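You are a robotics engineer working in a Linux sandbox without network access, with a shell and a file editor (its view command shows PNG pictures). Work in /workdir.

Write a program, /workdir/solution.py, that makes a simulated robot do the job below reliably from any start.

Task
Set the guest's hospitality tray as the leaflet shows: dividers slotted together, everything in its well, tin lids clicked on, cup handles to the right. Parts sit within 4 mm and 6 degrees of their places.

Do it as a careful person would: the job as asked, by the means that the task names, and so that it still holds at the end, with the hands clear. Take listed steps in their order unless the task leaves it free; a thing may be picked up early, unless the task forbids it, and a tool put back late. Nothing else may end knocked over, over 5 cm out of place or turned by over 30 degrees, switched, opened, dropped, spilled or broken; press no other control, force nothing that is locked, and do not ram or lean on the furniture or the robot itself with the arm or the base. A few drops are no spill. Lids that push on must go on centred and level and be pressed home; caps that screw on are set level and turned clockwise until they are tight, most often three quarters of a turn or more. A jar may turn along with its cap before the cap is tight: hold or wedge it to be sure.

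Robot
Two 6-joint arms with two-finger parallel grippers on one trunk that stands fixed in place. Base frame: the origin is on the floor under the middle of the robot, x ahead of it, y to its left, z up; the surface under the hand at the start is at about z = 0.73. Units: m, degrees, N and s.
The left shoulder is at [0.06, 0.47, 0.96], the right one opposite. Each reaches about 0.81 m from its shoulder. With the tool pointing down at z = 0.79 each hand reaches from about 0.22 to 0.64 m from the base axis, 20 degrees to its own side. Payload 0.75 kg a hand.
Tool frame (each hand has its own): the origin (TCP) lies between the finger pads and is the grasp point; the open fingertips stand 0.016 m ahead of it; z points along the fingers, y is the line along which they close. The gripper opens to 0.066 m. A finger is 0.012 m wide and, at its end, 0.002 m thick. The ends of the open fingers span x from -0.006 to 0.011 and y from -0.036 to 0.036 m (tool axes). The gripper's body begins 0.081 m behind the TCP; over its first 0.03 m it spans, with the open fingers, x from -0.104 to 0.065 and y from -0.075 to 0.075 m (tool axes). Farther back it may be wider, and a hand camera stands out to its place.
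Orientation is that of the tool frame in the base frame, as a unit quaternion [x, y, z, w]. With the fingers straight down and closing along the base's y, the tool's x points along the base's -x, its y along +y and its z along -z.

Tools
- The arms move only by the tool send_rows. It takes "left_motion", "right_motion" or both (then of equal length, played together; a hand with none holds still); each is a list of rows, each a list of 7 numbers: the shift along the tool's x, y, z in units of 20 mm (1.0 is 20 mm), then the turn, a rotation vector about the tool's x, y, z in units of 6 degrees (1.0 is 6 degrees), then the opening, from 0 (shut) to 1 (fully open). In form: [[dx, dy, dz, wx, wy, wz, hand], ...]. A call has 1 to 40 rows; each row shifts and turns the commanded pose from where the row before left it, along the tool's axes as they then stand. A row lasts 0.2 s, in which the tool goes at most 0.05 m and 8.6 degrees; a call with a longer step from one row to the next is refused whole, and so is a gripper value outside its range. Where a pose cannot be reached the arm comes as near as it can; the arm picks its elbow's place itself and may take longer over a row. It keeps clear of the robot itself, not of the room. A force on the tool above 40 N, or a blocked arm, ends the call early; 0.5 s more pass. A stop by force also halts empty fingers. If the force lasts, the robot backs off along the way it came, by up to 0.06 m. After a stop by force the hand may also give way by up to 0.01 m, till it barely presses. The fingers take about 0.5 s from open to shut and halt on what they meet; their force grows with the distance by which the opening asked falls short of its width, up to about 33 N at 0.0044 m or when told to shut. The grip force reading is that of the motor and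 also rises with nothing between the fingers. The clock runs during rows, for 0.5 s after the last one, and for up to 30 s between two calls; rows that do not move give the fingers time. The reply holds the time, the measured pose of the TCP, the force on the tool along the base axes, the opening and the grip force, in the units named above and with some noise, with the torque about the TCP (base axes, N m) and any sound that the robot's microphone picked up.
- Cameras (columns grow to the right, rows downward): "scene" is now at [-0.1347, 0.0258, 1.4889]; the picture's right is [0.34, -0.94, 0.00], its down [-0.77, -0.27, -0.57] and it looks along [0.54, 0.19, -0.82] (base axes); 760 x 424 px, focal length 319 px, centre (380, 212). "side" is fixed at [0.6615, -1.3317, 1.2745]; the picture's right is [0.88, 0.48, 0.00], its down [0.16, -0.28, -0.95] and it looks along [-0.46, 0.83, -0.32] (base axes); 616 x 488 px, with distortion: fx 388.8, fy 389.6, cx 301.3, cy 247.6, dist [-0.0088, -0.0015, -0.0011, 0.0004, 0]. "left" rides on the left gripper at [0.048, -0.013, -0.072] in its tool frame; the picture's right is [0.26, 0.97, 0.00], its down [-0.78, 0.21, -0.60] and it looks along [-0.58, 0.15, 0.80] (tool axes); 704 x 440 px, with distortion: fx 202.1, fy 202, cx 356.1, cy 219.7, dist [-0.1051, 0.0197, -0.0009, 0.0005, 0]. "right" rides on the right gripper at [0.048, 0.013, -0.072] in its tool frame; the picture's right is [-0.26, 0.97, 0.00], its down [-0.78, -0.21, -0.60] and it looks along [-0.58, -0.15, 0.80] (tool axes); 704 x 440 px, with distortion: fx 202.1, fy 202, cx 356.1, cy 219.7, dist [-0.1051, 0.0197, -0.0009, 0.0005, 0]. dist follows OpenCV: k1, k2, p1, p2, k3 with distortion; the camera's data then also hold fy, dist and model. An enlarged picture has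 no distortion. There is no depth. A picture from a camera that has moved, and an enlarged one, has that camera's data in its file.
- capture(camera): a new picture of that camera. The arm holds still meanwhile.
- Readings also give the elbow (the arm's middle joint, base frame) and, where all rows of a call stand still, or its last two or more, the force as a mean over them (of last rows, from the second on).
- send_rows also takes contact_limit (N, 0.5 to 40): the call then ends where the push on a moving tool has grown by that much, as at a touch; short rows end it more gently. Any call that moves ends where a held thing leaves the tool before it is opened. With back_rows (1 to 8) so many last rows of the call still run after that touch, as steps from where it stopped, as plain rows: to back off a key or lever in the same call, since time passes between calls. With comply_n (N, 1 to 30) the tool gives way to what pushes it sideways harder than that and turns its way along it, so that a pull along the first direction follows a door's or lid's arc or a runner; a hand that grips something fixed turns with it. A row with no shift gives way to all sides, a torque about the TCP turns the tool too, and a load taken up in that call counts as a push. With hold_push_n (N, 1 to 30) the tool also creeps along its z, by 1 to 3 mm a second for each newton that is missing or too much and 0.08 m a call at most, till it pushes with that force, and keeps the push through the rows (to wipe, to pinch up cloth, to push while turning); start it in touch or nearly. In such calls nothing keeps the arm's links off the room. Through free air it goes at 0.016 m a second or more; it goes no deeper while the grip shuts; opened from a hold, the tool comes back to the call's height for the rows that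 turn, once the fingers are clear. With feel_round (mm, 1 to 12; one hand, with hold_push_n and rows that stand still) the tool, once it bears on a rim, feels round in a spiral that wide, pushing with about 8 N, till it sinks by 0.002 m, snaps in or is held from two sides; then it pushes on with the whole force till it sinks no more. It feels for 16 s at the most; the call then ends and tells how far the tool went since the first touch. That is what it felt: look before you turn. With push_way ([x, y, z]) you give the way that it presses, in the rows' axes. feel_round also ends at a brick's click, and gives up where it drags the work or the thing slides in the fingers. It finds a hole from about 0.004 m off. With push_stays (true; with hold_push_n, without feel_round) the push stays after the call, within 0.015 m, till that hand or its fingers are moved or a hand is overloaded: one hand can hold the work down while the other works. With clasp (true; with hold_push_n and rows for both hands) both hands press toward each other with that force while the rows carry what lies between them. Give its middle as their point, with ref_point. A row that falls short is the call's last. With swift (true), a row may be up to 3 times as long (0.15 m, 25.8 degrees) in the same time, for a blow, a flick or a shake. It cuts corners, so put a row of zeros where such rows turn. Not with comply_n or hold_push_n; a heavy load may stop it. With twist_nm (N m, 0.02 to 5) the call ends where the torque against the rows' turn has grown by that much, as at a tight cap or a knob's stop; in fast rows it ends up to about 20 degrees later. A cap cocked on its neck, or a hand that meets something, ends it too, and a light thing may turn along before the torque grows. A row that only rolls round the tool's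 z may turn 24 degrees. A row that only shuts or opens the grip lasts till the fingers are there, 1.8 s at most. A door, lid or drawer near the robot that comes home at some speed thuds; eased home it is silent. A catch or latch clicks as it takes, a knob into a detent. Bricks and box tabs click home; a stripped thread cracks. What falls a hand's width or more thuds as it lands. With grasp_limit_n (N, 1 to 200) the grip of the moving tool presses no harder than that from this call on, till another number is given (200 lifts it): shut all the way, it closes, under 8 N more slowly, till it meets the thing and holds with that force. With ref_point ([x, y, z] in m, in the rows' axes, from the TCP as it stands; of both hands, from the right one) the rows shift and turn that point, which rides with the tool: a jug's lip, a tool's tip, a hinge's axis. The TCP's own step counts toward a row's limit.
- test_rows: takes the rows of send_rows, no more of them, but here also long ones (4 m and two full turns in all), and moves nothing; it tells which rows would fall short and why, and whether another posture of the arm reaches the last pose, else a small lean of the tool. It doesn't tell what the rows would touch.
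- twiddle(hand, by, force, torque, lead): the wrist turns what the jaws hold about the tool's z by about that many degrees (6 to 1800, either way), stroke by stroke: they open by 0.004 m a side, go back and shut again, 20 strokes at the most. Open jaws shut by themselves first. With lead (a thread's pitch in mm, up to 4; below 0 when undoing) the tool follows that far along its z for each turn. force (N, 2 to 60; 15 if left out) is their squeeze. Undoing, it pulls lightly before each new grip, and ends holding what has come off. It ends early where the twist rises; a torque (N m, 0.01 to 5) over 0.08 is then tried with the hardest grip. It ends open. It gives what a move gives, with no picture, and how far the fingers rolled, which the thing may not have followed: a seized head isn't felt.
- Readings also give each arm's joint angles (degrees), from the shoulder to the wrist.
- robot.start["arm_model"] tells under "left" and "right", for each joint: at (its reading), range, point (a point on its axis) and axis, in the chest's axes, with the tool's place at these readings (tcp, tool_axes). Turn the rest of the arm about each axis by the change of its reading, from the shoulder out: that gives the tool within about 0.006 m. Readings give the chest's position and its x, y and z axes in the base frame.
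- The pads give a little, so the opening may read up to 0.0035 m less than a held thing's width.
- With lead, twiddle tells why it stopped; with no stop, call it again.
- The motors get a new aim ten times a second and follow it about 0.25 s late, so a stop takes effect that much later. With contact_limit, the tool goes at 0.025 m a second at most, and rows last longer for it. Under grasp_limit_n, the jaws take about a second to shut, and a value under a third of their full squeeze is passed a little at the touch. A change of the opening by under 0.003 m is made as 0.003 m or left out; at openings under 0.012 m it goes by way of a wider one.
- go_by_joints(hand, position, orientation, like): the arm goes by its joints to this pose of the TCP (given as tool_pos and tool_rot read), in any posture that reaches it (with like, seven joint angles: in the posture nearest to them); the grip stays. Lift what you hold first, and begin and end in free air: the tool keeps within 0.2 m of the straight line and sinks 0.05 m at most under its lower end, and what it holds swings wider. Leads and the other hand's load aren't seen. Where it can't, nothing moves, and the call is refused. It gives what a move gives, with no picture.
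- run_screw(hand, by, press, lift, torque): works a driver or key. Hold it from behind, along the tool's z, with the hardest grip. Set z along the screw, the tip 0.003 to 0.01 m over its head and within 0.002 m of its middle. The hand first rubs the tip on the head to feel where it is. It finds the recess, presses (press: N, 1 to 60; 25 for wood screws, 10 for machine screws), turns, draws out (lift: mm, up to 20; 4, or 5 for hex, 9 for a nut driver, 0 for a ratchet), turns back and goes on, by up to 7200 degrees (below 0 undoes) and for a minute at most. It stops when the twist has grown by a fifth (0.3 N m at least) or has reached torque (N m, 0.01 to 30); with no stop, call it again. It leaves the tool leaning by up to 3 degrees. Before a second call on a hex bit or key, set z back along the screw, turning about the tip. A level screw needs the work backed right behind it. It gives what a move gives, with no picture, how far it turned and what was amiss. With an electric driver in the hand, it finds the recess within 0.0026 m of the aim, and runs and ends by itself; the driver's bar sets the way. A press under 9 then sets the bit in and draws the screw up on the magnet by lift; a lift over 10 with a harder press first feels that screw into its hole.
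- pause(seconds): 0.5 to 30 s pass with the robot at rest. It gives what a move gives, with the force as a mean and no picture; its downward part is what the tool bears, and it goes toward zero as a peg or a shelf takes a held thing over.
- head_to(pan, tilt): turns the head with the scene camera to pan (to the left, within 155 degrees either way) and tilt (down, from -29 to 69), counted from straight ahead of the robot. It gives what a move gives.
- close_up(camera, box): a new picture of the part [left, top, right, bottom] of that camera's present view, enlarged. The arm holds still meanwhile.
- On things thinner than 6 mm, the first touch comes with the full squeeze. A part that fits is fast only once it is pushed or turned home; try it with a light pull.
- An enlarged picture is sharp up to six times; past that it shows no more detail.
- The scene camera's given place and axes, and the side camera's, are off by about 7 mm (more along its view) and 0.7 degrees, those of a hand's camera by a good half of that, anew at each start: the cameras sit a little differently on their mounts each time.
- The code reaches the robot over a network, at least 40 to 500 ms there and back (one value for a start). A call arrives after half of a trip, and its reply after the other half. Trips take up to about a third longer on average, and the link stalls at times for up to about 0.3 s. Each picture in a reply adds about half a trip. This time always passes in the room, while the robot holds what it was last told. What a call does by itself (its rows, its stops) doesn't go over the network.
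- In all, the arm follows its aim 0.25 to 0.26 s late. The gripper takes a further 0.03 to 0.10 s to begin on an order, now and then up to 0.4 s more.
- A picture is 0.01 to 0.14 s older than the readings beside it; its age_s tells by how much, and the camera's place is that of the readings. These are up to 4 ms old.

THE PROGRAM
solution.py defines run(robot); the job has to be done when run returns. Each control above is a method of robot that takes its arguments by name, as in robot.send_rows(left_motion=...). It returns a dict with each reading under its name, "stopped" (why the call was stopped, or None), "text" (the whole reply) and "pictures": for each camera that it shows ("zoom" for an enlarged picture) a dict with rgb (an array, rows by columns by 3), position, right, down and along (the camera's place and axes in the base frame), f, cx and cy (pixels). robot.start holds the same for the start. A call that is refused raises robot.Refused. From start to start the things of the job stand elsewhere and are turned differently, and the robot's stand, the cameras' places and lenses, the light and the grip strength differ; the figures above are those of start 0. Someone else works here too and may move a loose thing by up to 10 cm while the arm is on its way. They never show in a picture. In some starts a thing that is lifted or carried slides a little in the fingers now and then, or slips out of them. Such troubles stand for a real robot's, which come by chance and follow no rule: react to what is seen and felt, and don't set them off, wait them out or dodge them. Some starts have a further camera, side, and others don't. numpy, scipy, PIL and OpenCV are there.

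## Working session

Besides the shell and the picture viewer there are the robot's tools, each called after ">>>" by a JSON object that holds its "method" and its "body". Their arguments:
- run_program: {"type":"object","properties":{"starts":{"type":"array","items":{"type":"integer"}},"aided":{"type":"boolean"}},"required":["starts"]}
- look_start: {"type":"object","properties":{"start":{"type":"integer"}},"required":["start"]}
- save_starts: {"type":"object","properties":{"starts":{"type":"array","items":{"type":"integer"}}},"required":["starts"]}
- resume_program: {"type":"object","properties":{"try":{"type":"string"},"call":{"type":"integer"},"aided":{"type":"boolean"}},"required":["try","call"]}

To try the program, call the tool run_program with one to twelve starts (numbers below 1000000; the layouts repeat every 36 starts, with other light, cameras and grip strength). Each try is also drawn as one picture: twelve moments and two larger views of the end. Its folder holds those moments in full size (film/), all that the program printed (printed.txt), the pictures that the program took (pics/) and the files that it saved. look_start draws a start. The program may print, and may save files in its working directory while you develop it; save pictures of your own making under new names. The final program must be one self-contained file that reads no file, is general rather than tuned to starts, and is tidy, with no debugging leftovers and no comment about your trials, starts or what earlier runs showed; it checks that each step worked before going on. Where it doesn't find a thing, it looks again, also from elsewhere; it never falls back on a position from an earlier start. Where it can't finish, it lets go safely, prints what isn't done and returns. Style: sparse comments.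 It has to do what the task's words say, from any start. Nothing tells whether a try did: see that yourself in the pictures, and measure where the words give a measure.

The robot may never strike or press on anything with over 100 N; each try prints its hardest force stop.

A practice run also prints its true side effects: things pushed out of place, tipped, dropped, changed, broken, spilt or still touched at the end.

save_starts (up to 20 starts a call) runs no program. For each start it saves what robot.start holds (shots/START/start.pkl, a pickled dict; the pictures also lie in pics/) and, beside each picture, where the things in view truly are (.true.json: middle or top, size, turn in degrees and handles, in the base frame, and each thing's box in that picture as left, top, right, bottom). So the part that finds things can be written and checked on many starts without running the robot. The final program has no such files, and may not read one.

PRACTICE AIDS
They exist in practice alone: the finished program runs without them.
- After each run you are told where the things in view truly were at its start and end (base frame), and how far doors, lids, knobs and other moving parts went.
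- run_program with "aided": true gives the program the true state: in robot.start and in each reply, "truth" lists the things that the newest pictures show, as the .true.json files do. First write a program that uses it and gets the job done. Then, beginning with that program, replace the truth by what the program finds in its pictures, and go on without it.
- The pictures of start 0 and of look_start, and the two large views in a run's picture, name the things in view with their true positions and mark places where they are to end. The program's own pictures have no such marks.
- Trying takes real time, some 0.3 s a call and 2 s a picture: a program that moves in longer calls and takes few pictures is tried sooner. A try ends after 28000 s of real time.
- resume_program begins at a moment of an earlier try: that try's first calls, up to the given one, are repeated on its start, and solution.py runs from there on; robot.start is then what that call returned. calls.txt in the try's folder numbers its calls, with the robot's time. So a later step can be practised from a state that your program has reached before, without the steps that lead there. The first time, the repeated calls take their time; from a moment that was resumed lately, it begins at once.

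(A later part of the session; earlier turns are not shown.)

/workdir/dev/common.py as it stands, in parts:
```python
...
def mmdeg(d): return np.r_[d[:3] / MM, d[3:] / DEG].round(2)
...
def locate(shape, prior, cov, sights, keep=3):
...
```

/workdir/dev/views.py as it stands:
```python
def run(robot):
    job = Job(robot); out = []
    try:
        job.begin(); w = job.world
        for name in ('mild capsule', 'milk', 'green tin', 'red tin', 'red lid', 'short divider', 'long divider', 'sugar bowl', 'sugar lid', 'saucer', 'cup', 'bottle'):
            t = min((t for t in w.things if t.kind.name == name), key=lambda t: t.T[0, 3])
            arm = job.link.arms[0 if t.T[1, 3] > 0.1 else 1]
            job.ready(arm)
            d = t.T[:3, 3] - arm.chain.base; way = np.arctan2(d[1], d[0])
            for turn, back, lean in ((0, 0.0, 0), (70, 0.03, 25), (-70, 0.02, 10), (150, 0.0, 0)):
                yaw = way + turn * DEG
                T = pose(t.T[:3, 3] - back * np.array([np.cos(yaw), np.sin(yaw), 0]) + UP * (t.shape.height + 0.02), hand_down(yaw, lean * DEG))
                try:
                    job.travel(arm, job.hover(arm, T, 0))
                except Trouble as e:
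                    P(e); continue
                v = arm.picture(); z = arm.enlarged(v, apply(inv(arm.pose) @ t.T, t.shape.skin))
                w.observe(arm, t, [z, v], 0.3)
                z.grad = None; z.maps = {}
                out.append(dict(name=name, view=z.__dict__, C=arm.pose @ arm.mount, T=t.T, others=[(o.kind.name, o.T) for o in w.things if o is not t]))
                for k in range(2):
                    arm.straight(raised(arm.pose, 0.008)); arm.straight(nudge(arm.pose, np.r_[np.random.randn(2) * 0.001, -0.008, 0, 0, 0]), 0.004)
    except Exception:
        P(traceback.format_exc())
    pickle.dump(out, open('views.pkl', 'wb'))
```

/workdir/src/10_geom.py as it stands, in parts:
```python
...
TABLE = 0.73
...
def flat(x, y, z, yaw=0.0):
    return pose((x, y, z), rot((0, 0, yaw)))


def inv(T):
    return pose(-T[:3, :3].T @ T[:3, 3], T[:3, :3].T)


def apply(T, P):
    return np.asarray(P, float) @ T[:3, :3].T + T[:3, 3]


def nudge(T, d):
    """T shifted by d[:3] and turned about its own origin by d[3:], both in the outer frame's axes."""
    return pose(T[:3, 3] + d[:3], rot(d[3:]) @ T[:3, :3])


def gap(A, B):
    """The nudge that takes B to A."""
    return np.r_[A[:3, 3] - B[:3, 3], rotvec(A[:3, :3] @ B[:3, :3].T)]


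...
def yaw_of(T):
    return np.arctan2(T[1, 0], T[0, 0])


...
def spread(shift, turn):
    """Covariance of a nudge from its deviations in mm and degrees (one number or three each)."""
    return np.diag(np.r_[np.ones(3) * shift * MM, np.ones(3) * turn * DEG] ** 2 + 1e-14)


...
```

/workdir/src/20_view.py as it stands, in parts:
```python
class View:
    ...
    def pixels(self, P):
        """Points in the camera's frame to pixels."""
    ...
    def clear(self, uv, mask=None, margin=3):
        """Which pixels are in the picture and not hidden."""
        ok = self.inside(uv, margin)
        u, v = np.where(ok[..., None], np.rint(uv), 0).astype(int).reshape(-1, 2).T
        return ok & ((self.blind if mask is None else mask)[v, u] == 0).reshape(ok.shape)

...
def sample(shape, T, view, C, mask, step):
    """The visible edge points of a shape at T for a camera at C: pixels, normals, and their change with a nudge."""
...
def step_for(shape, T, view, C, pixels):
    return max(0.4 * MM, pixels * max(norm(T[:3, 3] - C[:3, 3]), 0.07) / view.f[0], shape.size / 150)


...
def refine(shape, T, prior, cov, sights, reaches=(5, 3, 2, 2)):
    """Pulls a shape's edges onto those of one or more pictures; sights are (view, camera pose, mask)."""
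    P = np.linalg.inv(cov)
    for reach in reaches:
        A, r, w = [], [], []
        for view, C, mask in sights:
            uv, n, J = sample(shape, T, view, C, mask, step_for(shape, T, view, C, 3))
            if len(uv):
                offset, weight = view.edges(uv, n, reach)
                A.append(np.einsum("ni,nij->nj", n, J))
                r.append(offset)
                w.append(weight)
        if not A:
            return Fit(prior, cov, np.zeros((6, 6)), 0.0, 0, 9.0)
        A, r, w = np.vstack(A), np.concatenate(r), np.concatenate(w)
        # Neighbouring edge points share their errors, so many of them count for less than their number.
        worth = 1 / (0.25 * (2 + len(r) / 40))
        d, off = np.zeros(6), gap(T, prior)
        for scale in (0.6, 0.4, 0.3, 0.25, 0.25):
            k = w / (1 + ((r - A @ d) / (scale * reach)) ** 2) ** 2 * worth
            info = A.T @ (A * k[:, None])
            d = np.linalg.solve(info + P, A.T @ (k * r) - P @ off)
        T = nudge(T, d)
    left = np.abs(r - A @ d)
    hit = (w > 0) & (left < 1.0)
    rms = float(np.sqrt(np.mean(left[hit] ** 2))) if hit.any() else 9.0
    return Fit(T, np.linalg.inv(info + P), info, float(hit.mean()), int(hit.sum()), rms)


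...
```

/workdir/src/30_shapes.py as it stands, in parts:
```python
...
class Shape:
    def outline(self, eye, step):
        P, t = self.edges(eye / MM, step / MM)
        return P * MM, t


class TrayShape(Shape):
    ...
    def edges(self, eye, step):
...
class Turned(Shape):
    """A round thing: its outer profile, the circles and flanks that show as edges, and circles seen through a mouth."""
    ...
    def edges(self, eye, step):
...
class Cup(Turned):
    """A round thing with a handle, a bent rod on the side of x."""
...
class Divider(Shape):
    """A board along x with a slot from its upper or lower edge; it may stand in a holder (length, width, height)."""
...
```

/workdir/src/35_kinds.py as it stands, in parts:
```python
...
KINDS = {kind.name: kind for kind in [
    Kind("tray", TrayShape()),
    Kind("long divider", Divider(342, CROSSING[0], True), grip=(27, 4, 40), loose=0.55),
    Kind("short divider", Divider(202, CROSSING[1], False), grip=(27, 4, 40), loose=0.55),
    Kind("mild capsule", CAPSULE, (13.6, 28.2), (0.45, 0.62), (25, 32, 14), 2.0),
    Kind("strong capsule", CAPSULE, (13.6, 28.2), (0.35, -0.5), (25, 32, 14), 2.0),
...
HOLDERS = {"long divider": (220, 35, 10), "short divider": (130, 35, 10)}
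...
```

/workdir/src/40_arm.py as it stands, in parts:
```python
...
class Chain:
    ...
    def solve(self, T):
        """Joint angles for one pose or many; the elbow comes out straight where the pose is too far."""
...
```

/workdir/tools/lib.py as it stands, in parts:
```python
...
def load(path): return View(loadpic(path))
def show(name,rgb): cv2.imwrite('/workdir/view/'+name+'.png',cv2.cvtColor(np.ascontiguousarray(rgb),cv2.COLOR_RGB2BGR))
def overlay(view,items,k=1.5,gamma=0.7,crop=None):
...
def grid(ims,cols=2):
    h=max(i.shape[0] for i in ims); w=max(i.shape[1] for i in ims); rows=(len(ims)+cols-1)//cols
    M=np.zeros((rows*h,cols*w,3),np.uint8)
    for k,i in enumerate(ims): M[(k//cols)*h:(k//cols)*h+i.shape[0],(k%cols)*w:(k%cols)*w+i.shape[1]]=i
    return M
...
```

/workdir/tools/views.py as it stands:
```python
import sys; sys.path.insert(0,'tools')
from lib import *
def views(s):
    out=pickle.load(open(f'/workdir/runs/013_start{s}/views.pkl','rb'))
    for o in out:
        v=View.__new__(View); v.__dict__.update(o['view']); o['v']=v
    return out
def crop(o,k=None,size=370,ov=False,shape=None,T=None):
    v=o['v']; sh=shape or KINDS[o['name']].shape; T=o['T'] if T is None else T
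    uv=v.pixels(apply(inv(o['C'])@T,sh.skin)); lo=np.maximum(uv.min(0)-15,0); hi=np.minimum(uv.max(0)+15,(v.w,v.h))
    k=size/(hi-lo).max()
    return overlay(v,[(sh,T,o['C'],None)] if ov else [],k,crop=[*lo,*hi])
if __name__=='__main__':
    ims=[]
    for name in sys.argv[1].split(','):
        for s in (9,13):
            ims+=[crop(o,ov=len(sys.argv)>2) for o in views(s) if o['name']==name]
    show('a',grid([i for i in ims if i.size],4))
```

View /workdir/view/b.png

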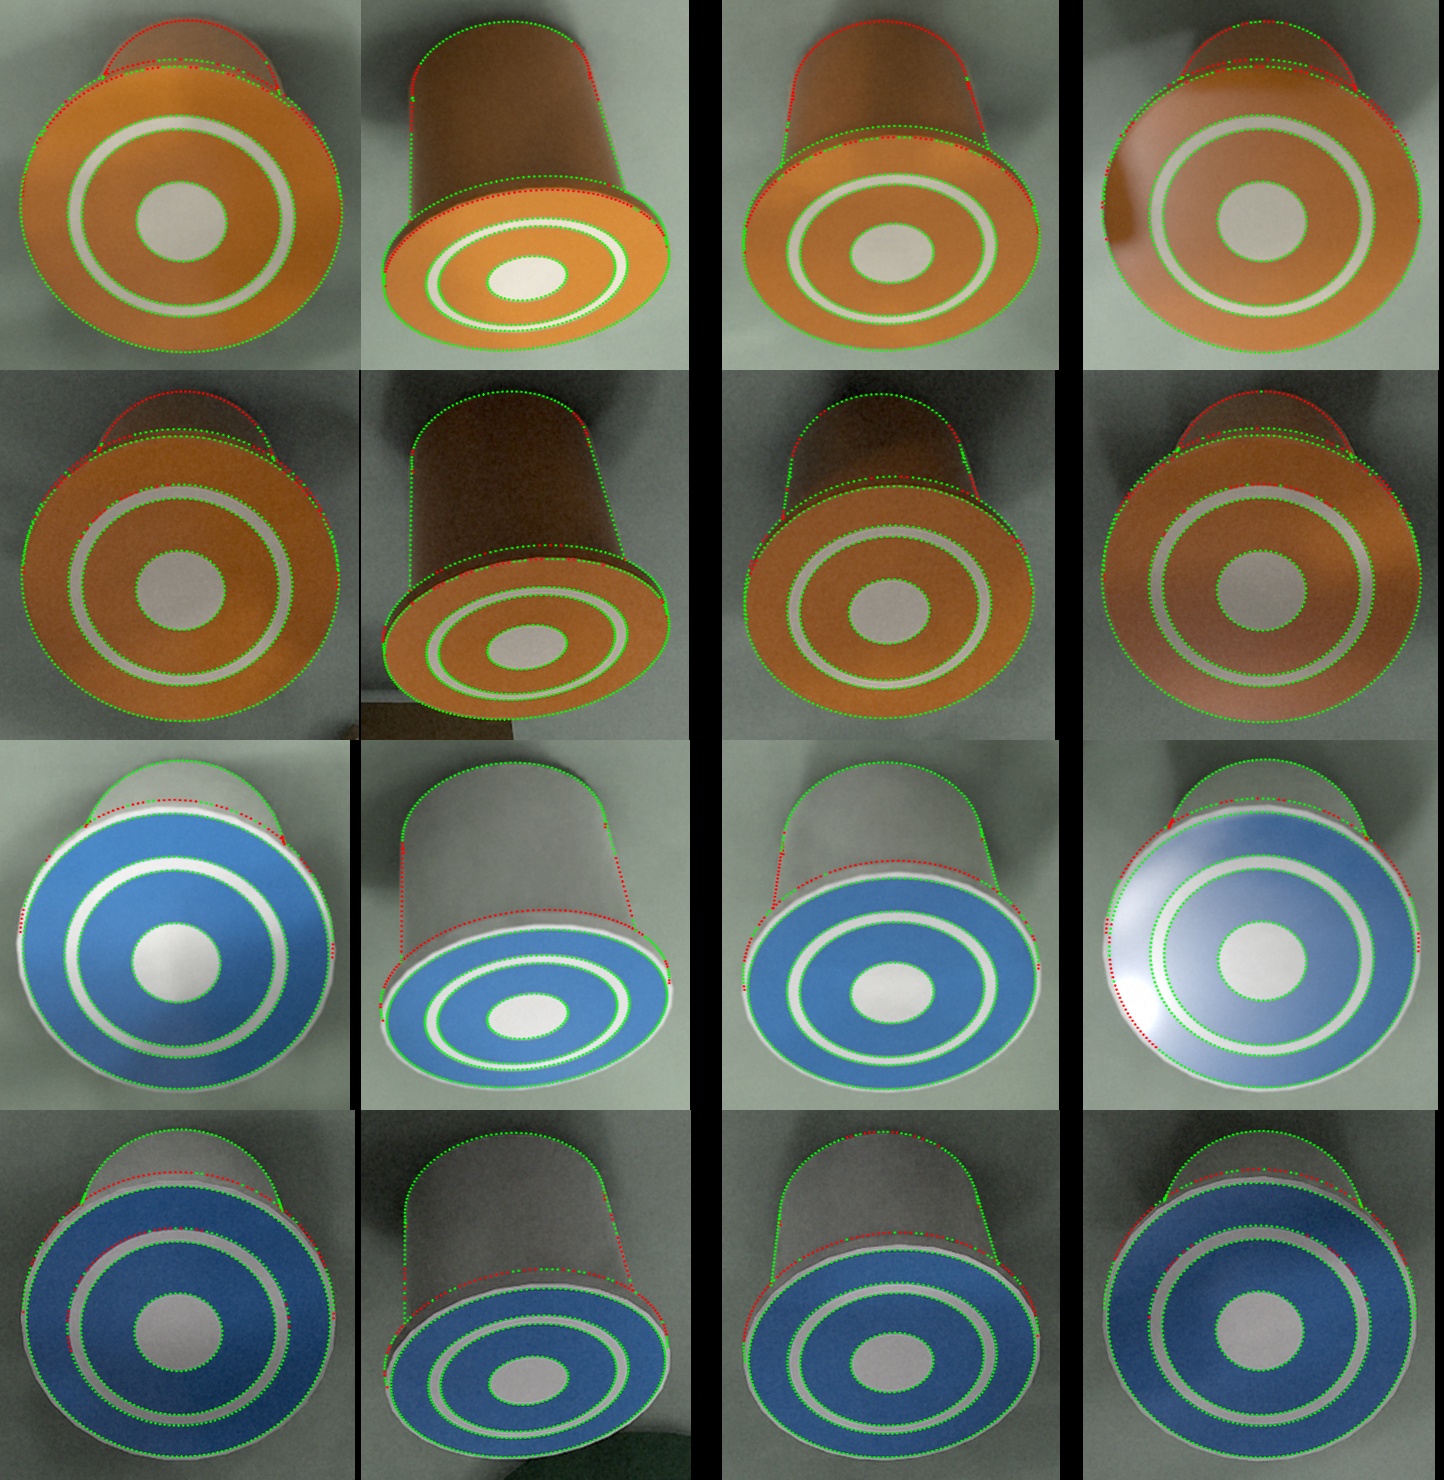

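View /workdir/view/a.png

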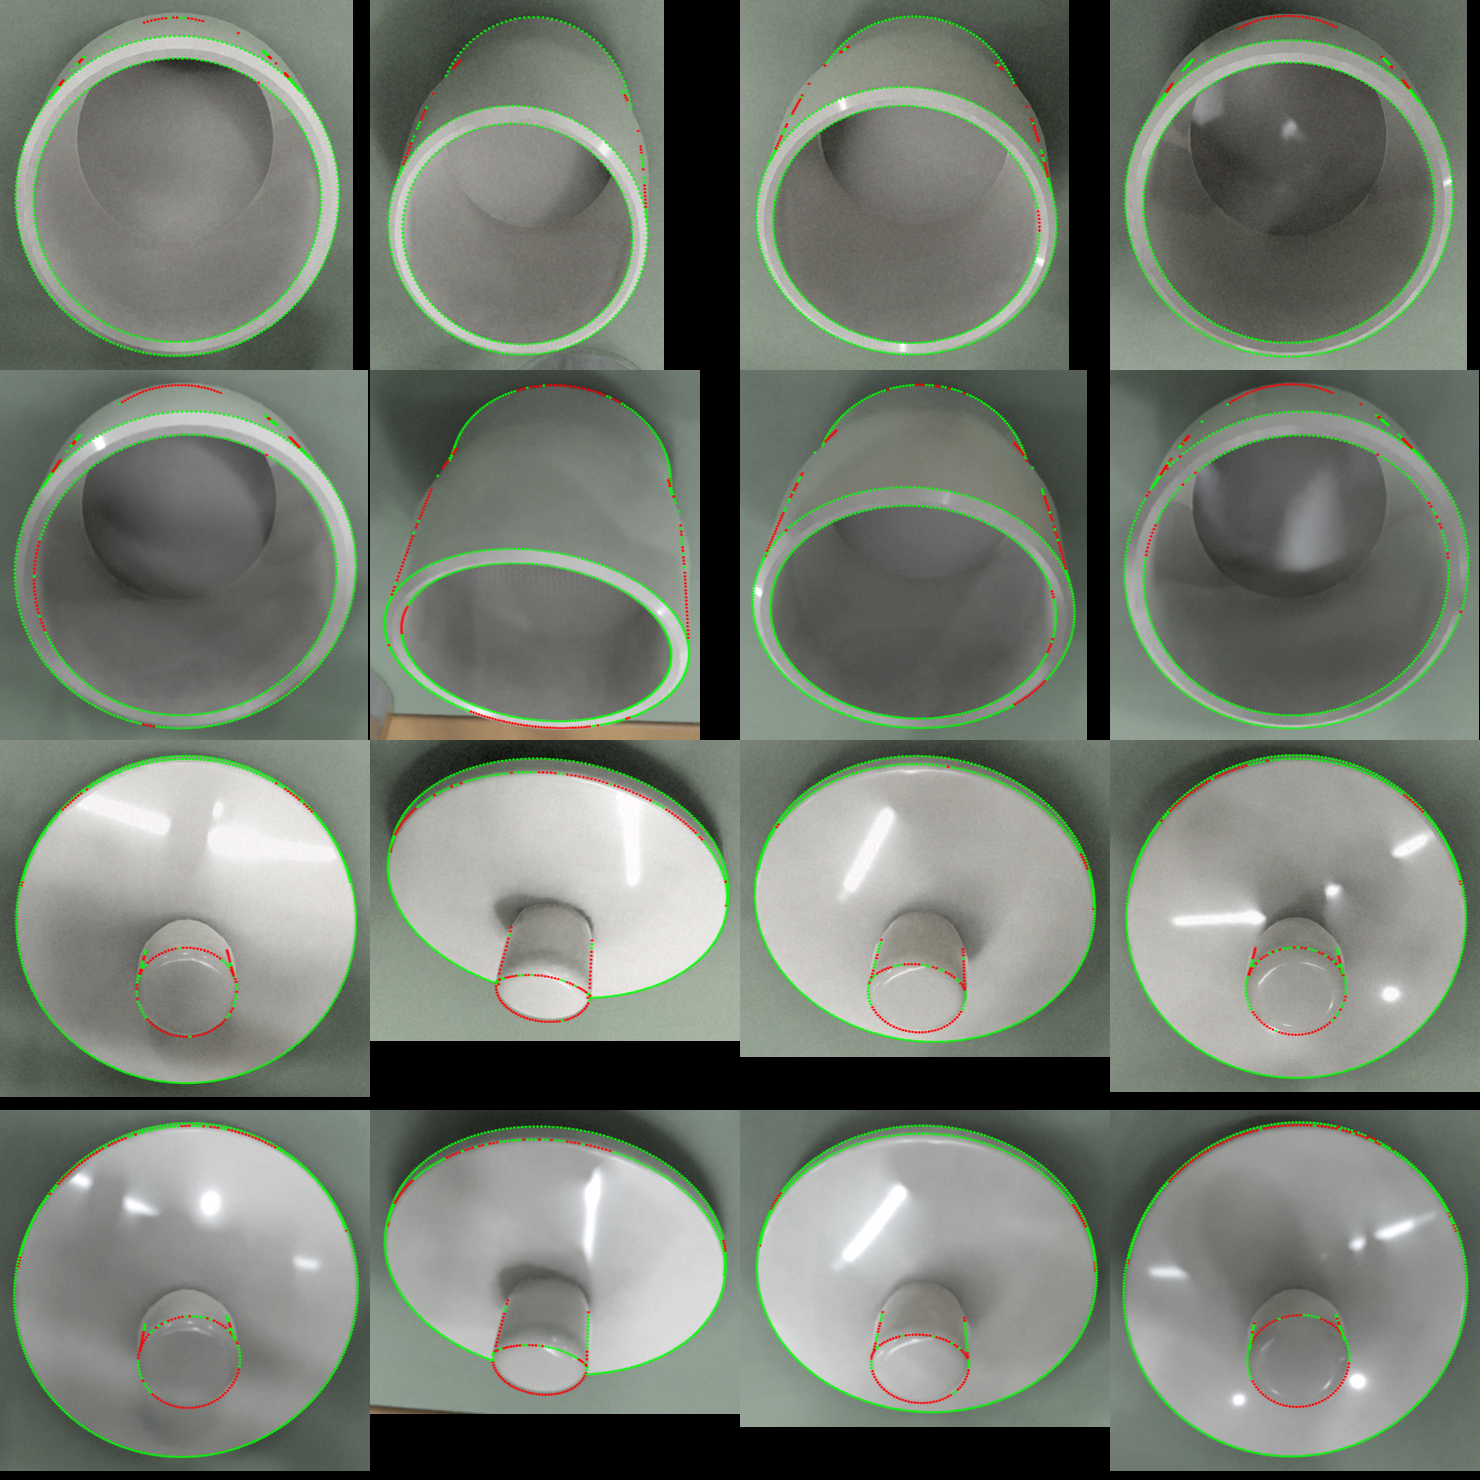

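```bash
cd /workdir; python - <<'E'
import sys; sys.path.insert(0,'tools')
from views import *
ims=[]
for name,ss in (('saucer',(9,)),('cup',(9,13)),('bottle',(9,))):
    for s in ss: ims+=[crop(o,ov=True) for o in views(s) if o['name']==name]
show('a',grid([i for i in ims if i.size],4))
ims=[]
for name,ss in (('short divider',(9,)),('long divider',(9,))):
    for s in ss: ims+=[overlay(o['v'],[(Divider(o['name'][0]=='l' and 342 or 202,KINDS[o['name']].shape.slot,KINDS[o['name']].shape.slot_up,HOLDERS[o['name']]),o['T'],o['C'],None)],0.7) for o in views(s) if o['name']==name]
show('b',grid([i for i in ims if i.size],3))
E
```

```text
(no output)
```

View /workdir/view/a.png

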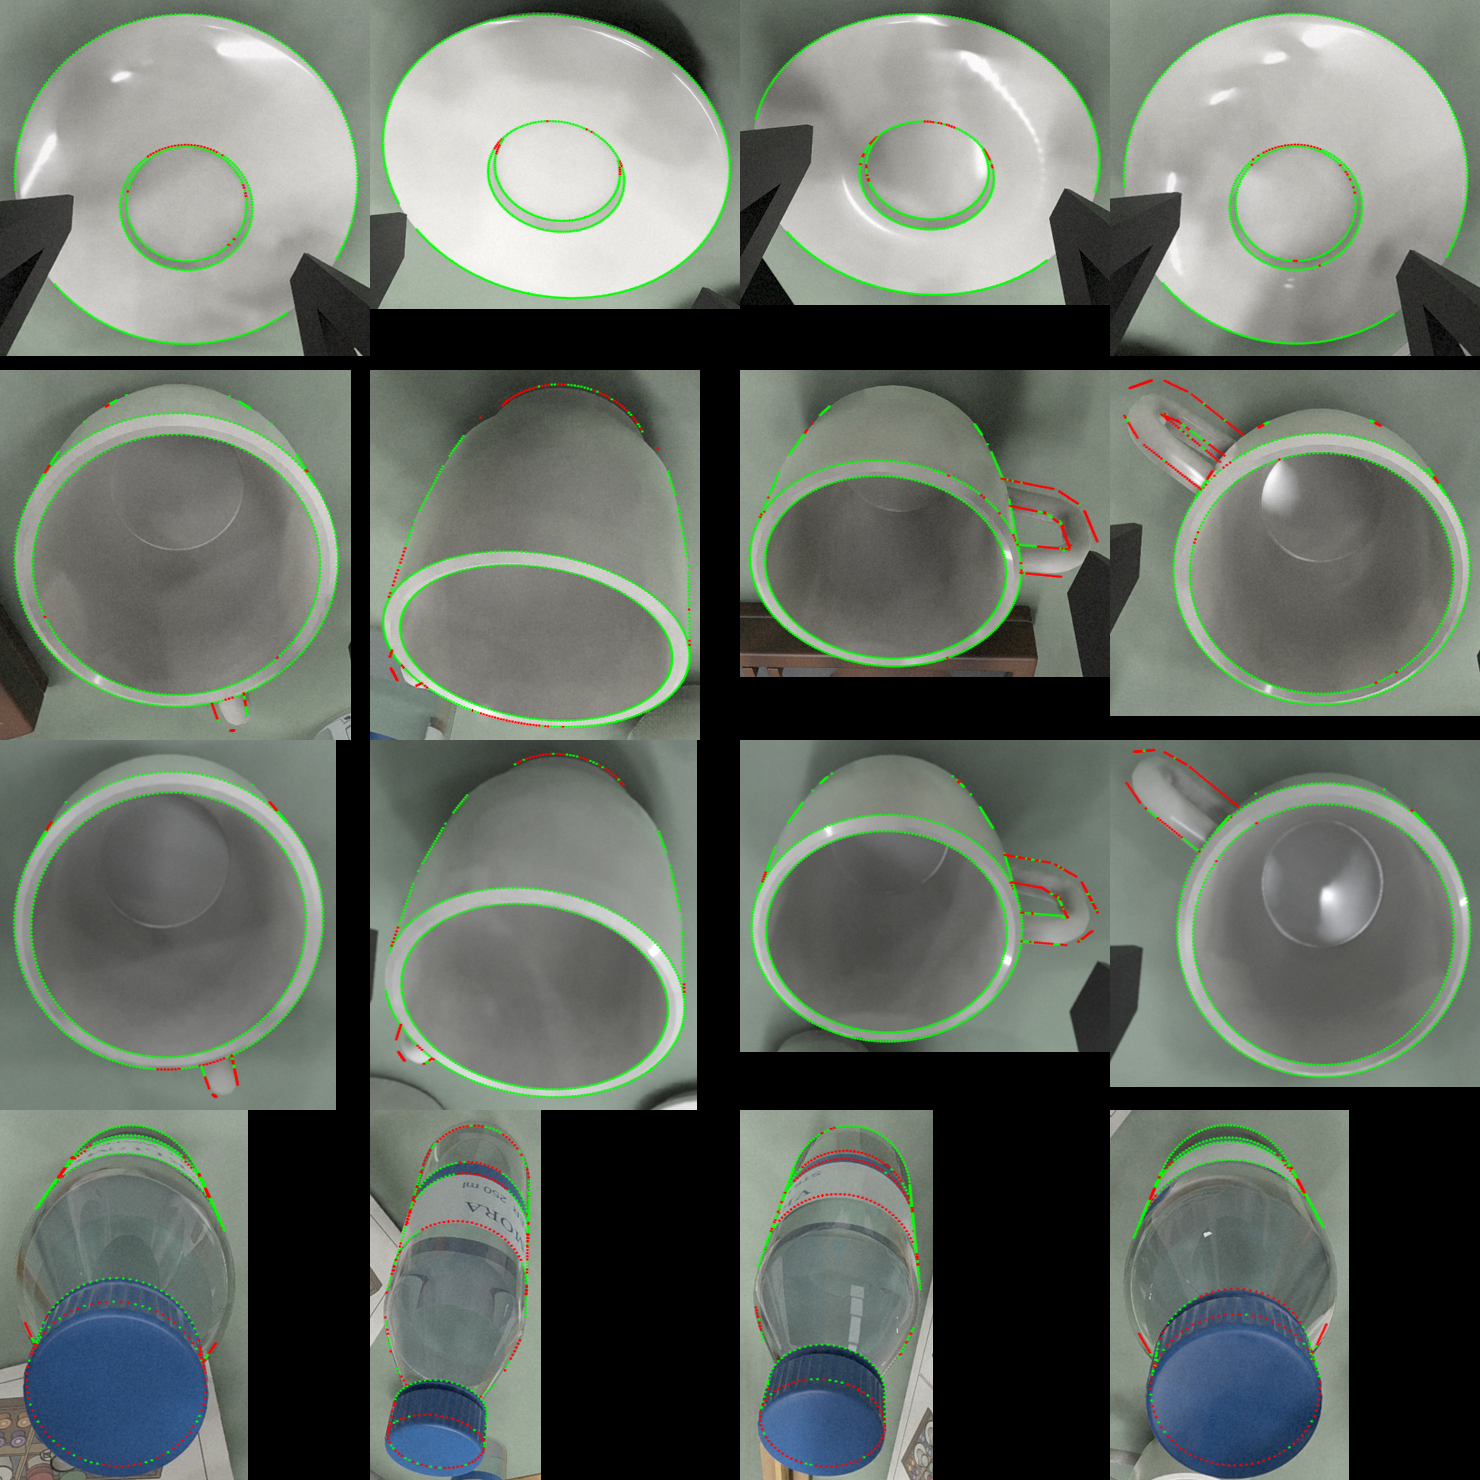

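View /workdir/view/b.png

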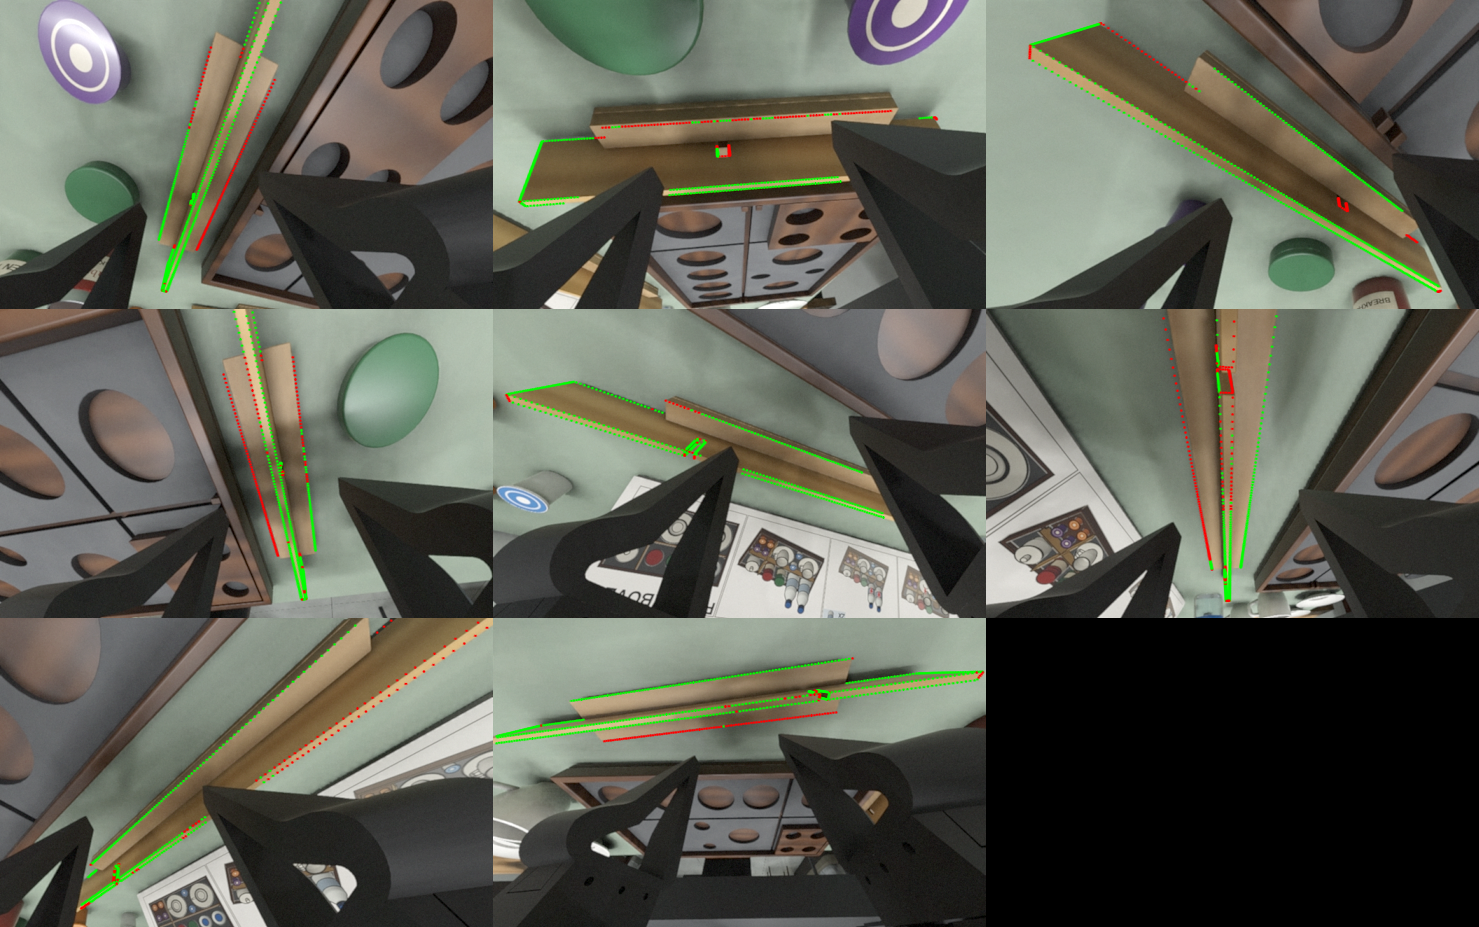

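```bash
cd /workdir; cat > exp/cal2.py <<'E'
import sys,time; sys.path.insert(0,'tools')
from views import *
class NS:
    def __init__(s,g): s.__dict__.update(g)
def port(g): 
    rings=[(r,g.h) for r in (g.top,g.r1,g.r2,g.r3)]
    return Turned([(g.foot,0),(g.waist,g.fl-0.01),(g.R,g.fl),(g.R,g.h)],[(g.foot,0),(g.R,g.fl),*rings],[(1,22)])
def cup(g):
    Cup.HANDLE=np.array([(28.6,0,g.z0),(g.x1,0,g.z1),(g.x2,0,g.z2),(g.x3,0,g.z3),(g.x4,0,g.z4),(26.5,0,g.z5)]); Cup.ROD=g.rod
    return Cup([(g.foot,0),(g.a,5),(g.b,11),(g.c,20),(g.d,35),(g.R,g.h)],[(g.foot,0),(g.ri,g.h),(g.R,g.h)],[(6,54)],[(g.rb,g.zb,26.3,55.9)])
DEF={
'mild capsule':(dict(foot=11,waist=13.06,fl=27.3,R=15.95,top=15.9,r1=11.25,r2=9.87,r3=4.46,h=29.0),port,()),
'milk':(dict(foot=12.3,waist=13.73,fl=25.3,R=16.1,top=15.4,r1=11.25,r2=9.87,r3=4.46,h=26.9),port,()),
'red tin':(dict(R=24,zs=49.7,rn=22.4,zn=49.9,h=59.8,ri=21.4,hi=59.9,f=0.3),lambda g:Turned([(g.R,0),(g.R,g.zs),(g.rn,g.zs+.01),(g.rn,g.h)],[(g.R,0),(g.R,g.zs),(g.rn,g.zs+.02+abs(g.zn-g.zs)),(g.rn,g.h,g.f,g.f),(g.ri,g.h+0.001)],[(1,48),(52,57)]),()),
'red lid':(dict(R=24.1,h=14.5,f=0.75),lambda g:Turned([(g.R,0),(g.R,g.h)],[(g.R,0),(g.R,g.h,g.f,g.f)],[(1,13)]),()),
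'sugar bowl':(dict(foot=23.9,a=24.3,b=26.2,c=27.3,R=28,h=45.7,ri=24.9,rb=21,zb=5),lambda g:Turned([(g.foot,0),(g.a,9),(g.b,15),(g.c,27),(g.R,g.h)],[(g.foot,0),(g.ri,g.h),(g.R,g.h)],[(1,44)],[(g.rb,g.zb,24.9,45.7)]),()),
'sugar lid':(dict(R=28.07,z0=6.3,z1=9,f=0.7,k0=7,zk=13.5,k1=7.2,h=27.5,fk=2),lambda g:Turned([(23,0),(23,g.z0-.01),(g.R,g.z0),(g.R,g.z1),(g.k0,g.zk),(g.k1,g.h)],[(g.k1,g.h,g.fk,g.fk),(g.k0,g.zk),(g.R,g.z0),(g.R,g.z1,g.f,g.f)],[(15,25)]),()),
'saucer':(dict(R=53.4,h=19.2,f=0.5,r1=22.4,z1=11.2,r2=20.9,z2=7.2),lambda g:Turned([(28,0),(28,7),(g.R,g.h-1.7),(g.R,g.h)],[(g.R,g.h,g.f,g.f)],[],[(g.r1,g.z1,g.R,g.h),(g.r2,g.z2,g.r1,g.z1)]),()),
'cup':(dict(foot=19.5,a=20.55,b=24.76,c=26.83,d=29,R=29.5,h=55.9,ri=26.3,rb=18,zb=4,rod=3.0,z0=46,x1=39,z1=46,x2=43.5,z2=41,x3=43.5,z3=28,x4=39,z4=22,z5=19),cup,()),
'bottle':(dict(R=27.1,f0=2,a=26.9,b=21,c=14,z1=34,z2=43,z3=76,rc=15.4,zc=139,h=152,f=1),lambda g:Turned([(g.R,0),(g.R,80),(g.a,95),(g.b,115),(g.c,130),(13,g.zc-.01),(g.rc,g.zc),(g.rc,g.h)],[(g.R,0,g.f0,-g.f0),(g.R,g.z1),(g.R,g.z2),(g.R,g.z3),(g.rc,g.zc),(g.rc,g.h,g.f,g.f)],[(5,128),(140,150)]),()),
}
ims=[]; ALL=views(9)+views(13)
for name in sys.argv[1].split(','):
    g,make,fixed=DEF[name]; g0=dict(g); keys=list(g); S=[]
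    for n,o in enumerate(ALL):
        if o['name']!=name and not(name=='red tin' and o['name']=='green tin' and n<48): continue
        v=o['v']; v.T=o['C']; T0=flat(*o['T'][:2,3],TABLE,yaw_of(o['T'])); sh=make(NS(g))
        cov=spread(np.array([1.5,1.5,0.7]),np.array([.25,.25,3 if name=='cup' else 0.01]))
        fit=locate(sh,T0,cov,[(v,v.T,None)])
        S.append([n,v,fit.T,T0,cov,o])
    for it in range(12):
        H=np.zeros((len(keys)+6*len(S),)*2); b=np.zeros(len(H))
        for i,(n,v,T,T0,cov,_) in enumerate(S):
            sh=make(NS(g))
            C=v.T; st=step_for(sh,T,v,C,3); tc=inv(C)@T; eye=inv(tc)[:3,3]
            P,t=sh.outline(eye,st); uv=v.pixels(apply(tc,P)); ok=v.clear(uv)&(apply(tc,P)[:,2]>0.01)
            sl=slice(len(keys)+6*i,len(keys)+6*i+6); Pi=np.linalg.inv(cov); H[sl,sl]+=Pi*10; b[sl]-=10*Pi@gap(T,T0)
            uv,nn,J=sample(sh,T,v,C,None,st)
            if not len(uv): continue
            o,w=v.edges(uv,nn,6 if it<3 else 3 if it<7 else 2)
            A=np.zeros((len(uv),len(H))); A[:,sl]=np.einsum('ni,nij->nj',nn,J)
            for j,k in enumerate(keys):
                g[k]+=1e-5; P2,_=make(NS(g)).outline(eye,st); g[k]-=1e-5
                if len(P2)==len(P): A[:,j]=((v.pixels(apply(tc,P2))[ok]-uv)*nn).sum(1)/1e-5
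            k=w/(1+(o/(3 if it<3 else 1.5 if it<7 else 0.7))**2)**2
            H+=A.T@(A*k[:,None]); b+=A.T@(k*o)
        for j,k in enumerate(keys):
            p=1000 if k in fixed else 1
            H[j,j]+=p; b[j]+=p*(g0[k]-g[k])
        dd=np.linalg.solve(H,b)
        for j,k in enumerate(keys): g[k]+=dd[j]
        for i,s in enumerate(S): s[2]=nudge(s[2],dd[len(keys)+6*i:len(keys)+6*i+6])
    print(name,{k:round(float(v),2) for k,v in g.items()}); sh=make(NS(g))
    R=[]
    for i,(n,v,T,T0,cov,o) in enumerate(S):
        fit=refine(sh,T,T0,cov,[(v,v.T,None)],(2,)); R.append([fit.match,fit.rms,*mmdeg(gap(fit.T,T0))[:5]])
        if i in(0,1,2,7): ims.append(crop(o,ov=True,shape=sh,T=fit.T))
    R=np.array(R); print('  match',R[:,0].round(2),'rms',R[:,1].mean().round(2),'dz',R[:,4].round(1), 'tilt',np.hypot(R[:,5],R[:,6]).round(1))
show('a',grid([i for i in ims if i.size],4))
E
python exp/cal2.py "mild capsule,milk,red tin,red lid"
```

```text
mild capsule {'foot': 11.49, 'waist': 12.88, 'fl': 26.31, 'R': 16.01, 'top': 16.05, 'r1': 11.28, 'r2': 9.98, 'r3': 4.47, 'h': 27.98}
  match [0.9  0.89 0.95 0.9  0.94 0.96 0.96 0.92] rms 0.35 dz [ 0.2  0.5  0.8  0.1 -0.2 -0.1 -0.4 -0.2] tilt [0.1 0.1 0.1 0.1 0.1 0.1 0.1 0.1]
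milk {'foot': 12.46, 'waist': 14.18, 'fl': 24.07, 'R': 16.04, 'top': 15.5, 'r1': 11.27, 'r2': 9.97, 'r3': 4.47, 'h': 25.77}
  match [0.93 0.94 0.94 0.88 0.97 0.94 0.95 0.97] rms 0.26 dz [-0.1  0.6 -0.2  0.5 -0.  -0.  -0.1 -0. ] tilt [0.1 0.1 0.1 0.1 0.  0.1 0.1 0.1]
red tin {'R': 24.08, 'zs': 48.7, 'rn': 22.53, 'zn': 49.07, 'h': 58.76, 'ri': 21.38, 'hi': 59.9, 'f': 0.82}
  match [0.82 0.71 0.79 0.88 0.8  0.77 0.84 0.88 0.88 0.82 0.88 0.96] rms 0.36 dz [ 0.4 -0.1 -0.1 -0.2  0.3 -0.6  0.   0.1  0.1 -0.2  0.2  0.3] tilt [0.1 0.  0.1 0.1 0.1 0.1 0.1 0.1 0.1 0.1 0.1 0.1]
red lid {'R': 24.07, 'h': 14.71, 'f': 1.66}
  match [0.92 0.81 0.83 0.92 0.97 0.82 0.83 0.95] rms 0.37 dz [-0.  -0.3 -0.1 -0.1 -0.  -0.   0.   0.1] tilt [0.  0.  0.  0.2 0.  0.  0.1 0.1]
```

View /workdir/view/a.png

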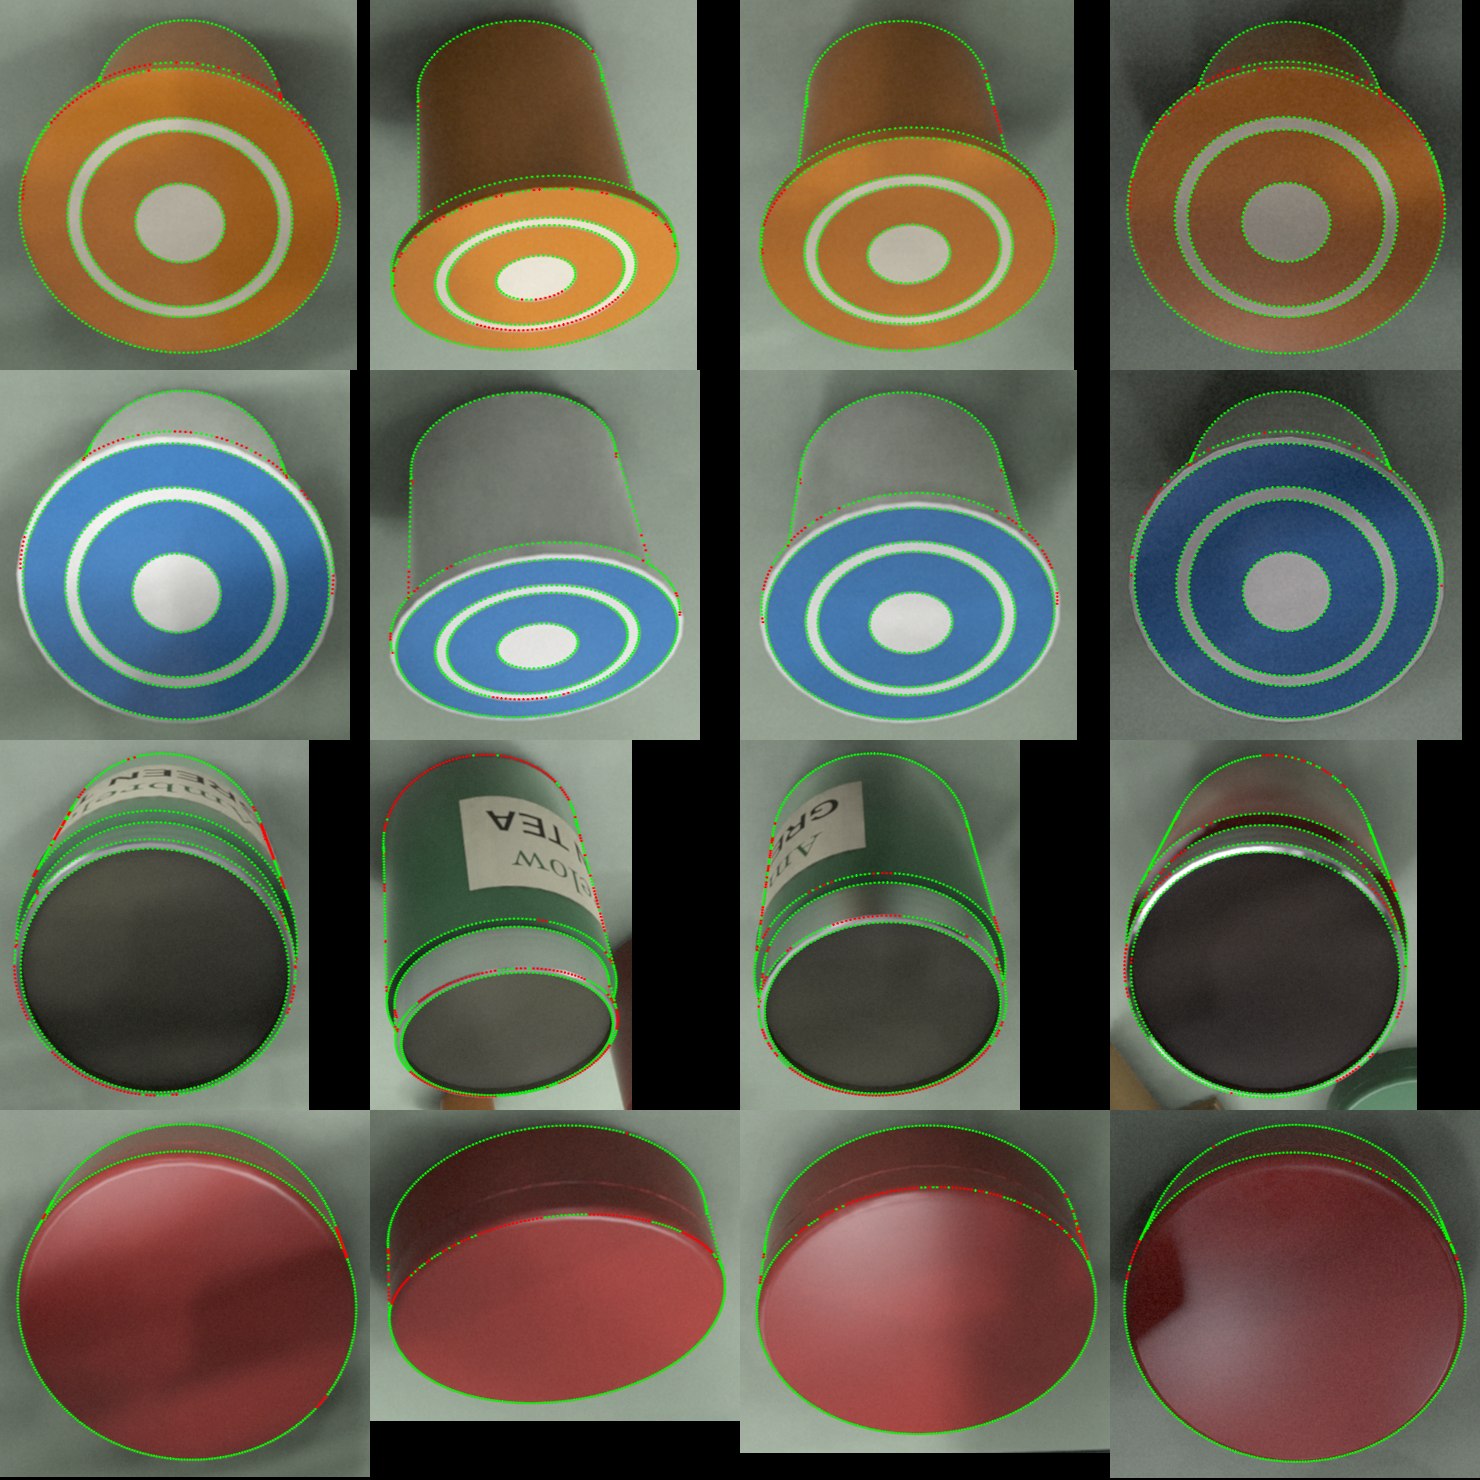

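```bash
cd /workdir; python exp/cal2.py "sugar bowl,sugar lid,cup,bottle,saucer"; python - <<'E'
import json
d=json.load(open('/workdir/shots/9/pics/000_scene.true.json'))
for t in (d if isinstance(d,list) else d.get('things',d)): print(t)
E
```

```text
sugar bowl {'foot': 24.14, 'a': 24.18, 'b': 27.24, 'c': 25.94, 'R': 28.12, 'h': 44.81, 'ri': 24.98, 'rb': 21.03, 'zb': 3.77}
  match [0.96 0.94 0.93 0.98 0.92 0.83 0.88 0.94] rms 0.22 dz [ 0.3 -0.1  0.4  0.3 -0.3 -0.3 -0.3 -0.2] tilt [0.1 0.1 0.1 0.1 0.3 0.2 0.2 0.2]
sugar lid {'R': 28.07, 'z0': 6.32, 'z1': 8.91, 'f': 0.66, 'k0': 6.67, 'zk': 13.32, 'k1': 7.54, 'h': 27.7, 'fk': 2.94}
  match [0.88 0.85 0.91 0.85 0.83 0.86 0.86 0.82] rms 0.36 dz [ 0.3  0.4  0.3 -0.2  0.  -0.2 -0.3 -0.4] tilt [0.  0.2 0.1 0.  0.1 0.2 0.1 0.1]
cup {'foot': 18.72, 'a': 20.55, 'b': 24.86, 'c': 26.8, 'd': 29.01, 'R': 29.44, 'h': 56.04, 'ri': 26.32, 'rb': 16.73, 'zb': 5.71, 'rod': 3.13, 'z0': 45.65, 'x1': 39.12, 'z1': 45.42, 'x2': 43.31, 'z2': 42.1, 'x3': 43.26, 'z3': 26.45, 'x4': 38.53, 'z4': 24.26, 'z5': 20.35}
  match [0.94 0.92 0.9  0.86 0.87 0.96 0.84 0.85] rms 0.28 dz [ 0.4  0.2  0.4  0.6 -0.4 -0.4 -0.5 -0.2] tilt [0.1 0.1 0.1 0.1 0.  0.2 0.1 0.1]
bottle {'R': 27.46, 'f0': 3.02, 'a': 27.34, 'b': 21.66, 'c': 13.25, 'z1': 35.58, 'z2': 44.36, 'z3': 77.76, 'rc': 15.62, 'zc': 139.18, 'h': 152.79, 'f': -0.27}
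  match [0.72 0.68 0.74 0.71 0.66 0.71 0.69 0.6 ] rms 0.46 dz [ 0.3  0.1  0.2  0.2  0.1 -0.2 -0.   0.2] tilt [0.1 0.  0.1 0.2 0.1 0.  0.1 0.2]
saucer {'R': 53.3, 'h': 19.33, 'f': 0.07, 'r1': 22.35, 'z1': 11.34, 'r2': 20.91, 'z2': 7.36}
  match [0.94 0.97 0.94 0.94 0.89 0.95 0.96 0.91] rms 0.21 dz [ 0.3  0.  -0.   0.2  0.  -0.2 -0.2 -0.2] tilt [0.1 0.  0.1 0.  0.1 0.1 0.1 0. ]
{'name': 'hospitality tray', 'centre': [0.352, -0.043, 0.743], 'size': [0.36, 0.22, 0.026], 'yaw': -91.0, 'tilt': 0, 'foot_top_z': [0.73, 0.756], 'box': [312, 187, 435, 260]}
{'name': 'long divider', 'centre': [0.523, -0.04, 0.751], 'size': [0.342, 0.004, 0.034], 'yaw': -85.0, 'tilt': 0, 'foot_top_z': [0.734, 0.768], 'box': [314, 167, 412, 190]}
{'name': 'short divider', 'centre': [0.363, -0.257, 0.751], 'size': [0.202, 0.004, 0.034], 'yaw': 0.0, 'tilt': 0, 'foot_top_z': [0.734, 0.768], 'box': [428, 182, 446, 239]}
{'name': 'strong coffee capsule', 'centre': [0.323, -0.324, 0.744], 'size': [0.032, 0.032, 0.029], 'yaw': 48.0, 'tilt': 0, 'foot_top_z': [0.73, 0.759], 'box': [455, 212, 466, 224]}
{'name': 'strong coffee capsule', 'centre': [0.315, -0.427, 0.744], 'size': [0.032, 0.032, 0.029], 'yaw': 104.0, 'tilt': 0, 'foot_top_z': [0.73, 0.759], 'box': [487, 210, 499, 222]}
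{'name': 'mild coffee capsule', 'centre': [0.698, -0.316, 0.744], 'size': [0.032, 0.032, 0.029], 'yaw': 174.0, 'tilt': 0, 'foot_top_z': [0.73, 0.759], 'box': [427, 134, 435, 144]}
{'name': 'mild coffee capsule', 'centre': [0.58, -0.278, 0.744], 'size': [0.032, 0.032, 0.029], 'yaw': 13.0, 'tilt': 0, 'foot_top_z': [0.73, 0.759], 'box': [424, 156, 432, 167]}
{'name': 'milk portion', 'centre': [0.606, -0.439, 0.743], 'size': [0.032, 0.032, 0.027], 'yaw': 122.0, 'tilt': 0, 'foot_top_z': [0.73, 0.757], 'box': [464, 147, 473, 158]}
{'name': 'milk portion', 'centre': [0.654, -0.247, 0.743], 'size': [0.032, 0.032, 0.027], 'yaw': 121.0, 'tilt': 0, 'foot_top_z': [0.73, 0.757], 'box': [411, 143, 420, 153]}
{'name': 'green tea tin', 'centre': [0.52, -0.392, 0.76], 'size': [0.048, 0.048, 0.06], 'yaw': -86.0, 'tilt': 0, 'foot_top_z': [0.73, 0.79], 'box': [455, 157, 472, 178]}
{'name': 'breakfast tea tin', 'centre': [0.486, -0.318, 0.76], 'size': [0.048, 0.048, 0.06], 'yaw': -79.0, 'tilt': 0, 'foot_top_z': [0.73, 0.79], 'box': [437, 166, 454, 188]}
{'name': 'sugar bowl', 'centre': [0.646, 0.352, 0.753], 'size': [0.056, 0.055, 0.046], 'yaw': -106.0, 'tilt': 0, 'foot_top_z': [0.73, 0.776], 'box': [243, 154, 262, 173]}
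{'name': 'sugar bowl lid', 'centre': [0.528, 0.444, 0.744], 'size': [0.056, 0.056, 0.028], 'yaw': -52.0, 'tilt': 0, 'foot_top_z': [0.73, 0.758], 'box': [215, 188, 232, 201]}
{'name': 'saucer', 'centre': [0.284, 0.263, 0.74], 'size': [0.107, 0.107, 0.02], 'yaw': -83.0, 'tilt': 0, 'foot_top_z': [0.73, 0.75], 'box': [251, 235, 288, 268]}
{'name': 'coffee cup', 'centre': [0.43, 0.196, 0.758], 'size': [0.079, 0.058, 0.056], 'yaw': -2.0, 'tilt': 0, 'foot_top_z': [0.73, 0.786], 'box': [282, 194, 303, 218]}
{'name': 'saucer', 'centre': [0.293, 0.412, 0.74], 'size': [0.107, 0.107, 0.02], 'yaw': 64.0, 'tilt': 0, 'foot_top_z': [0.73, 0.75], 'box': [199, 238, 237, 271]}
```

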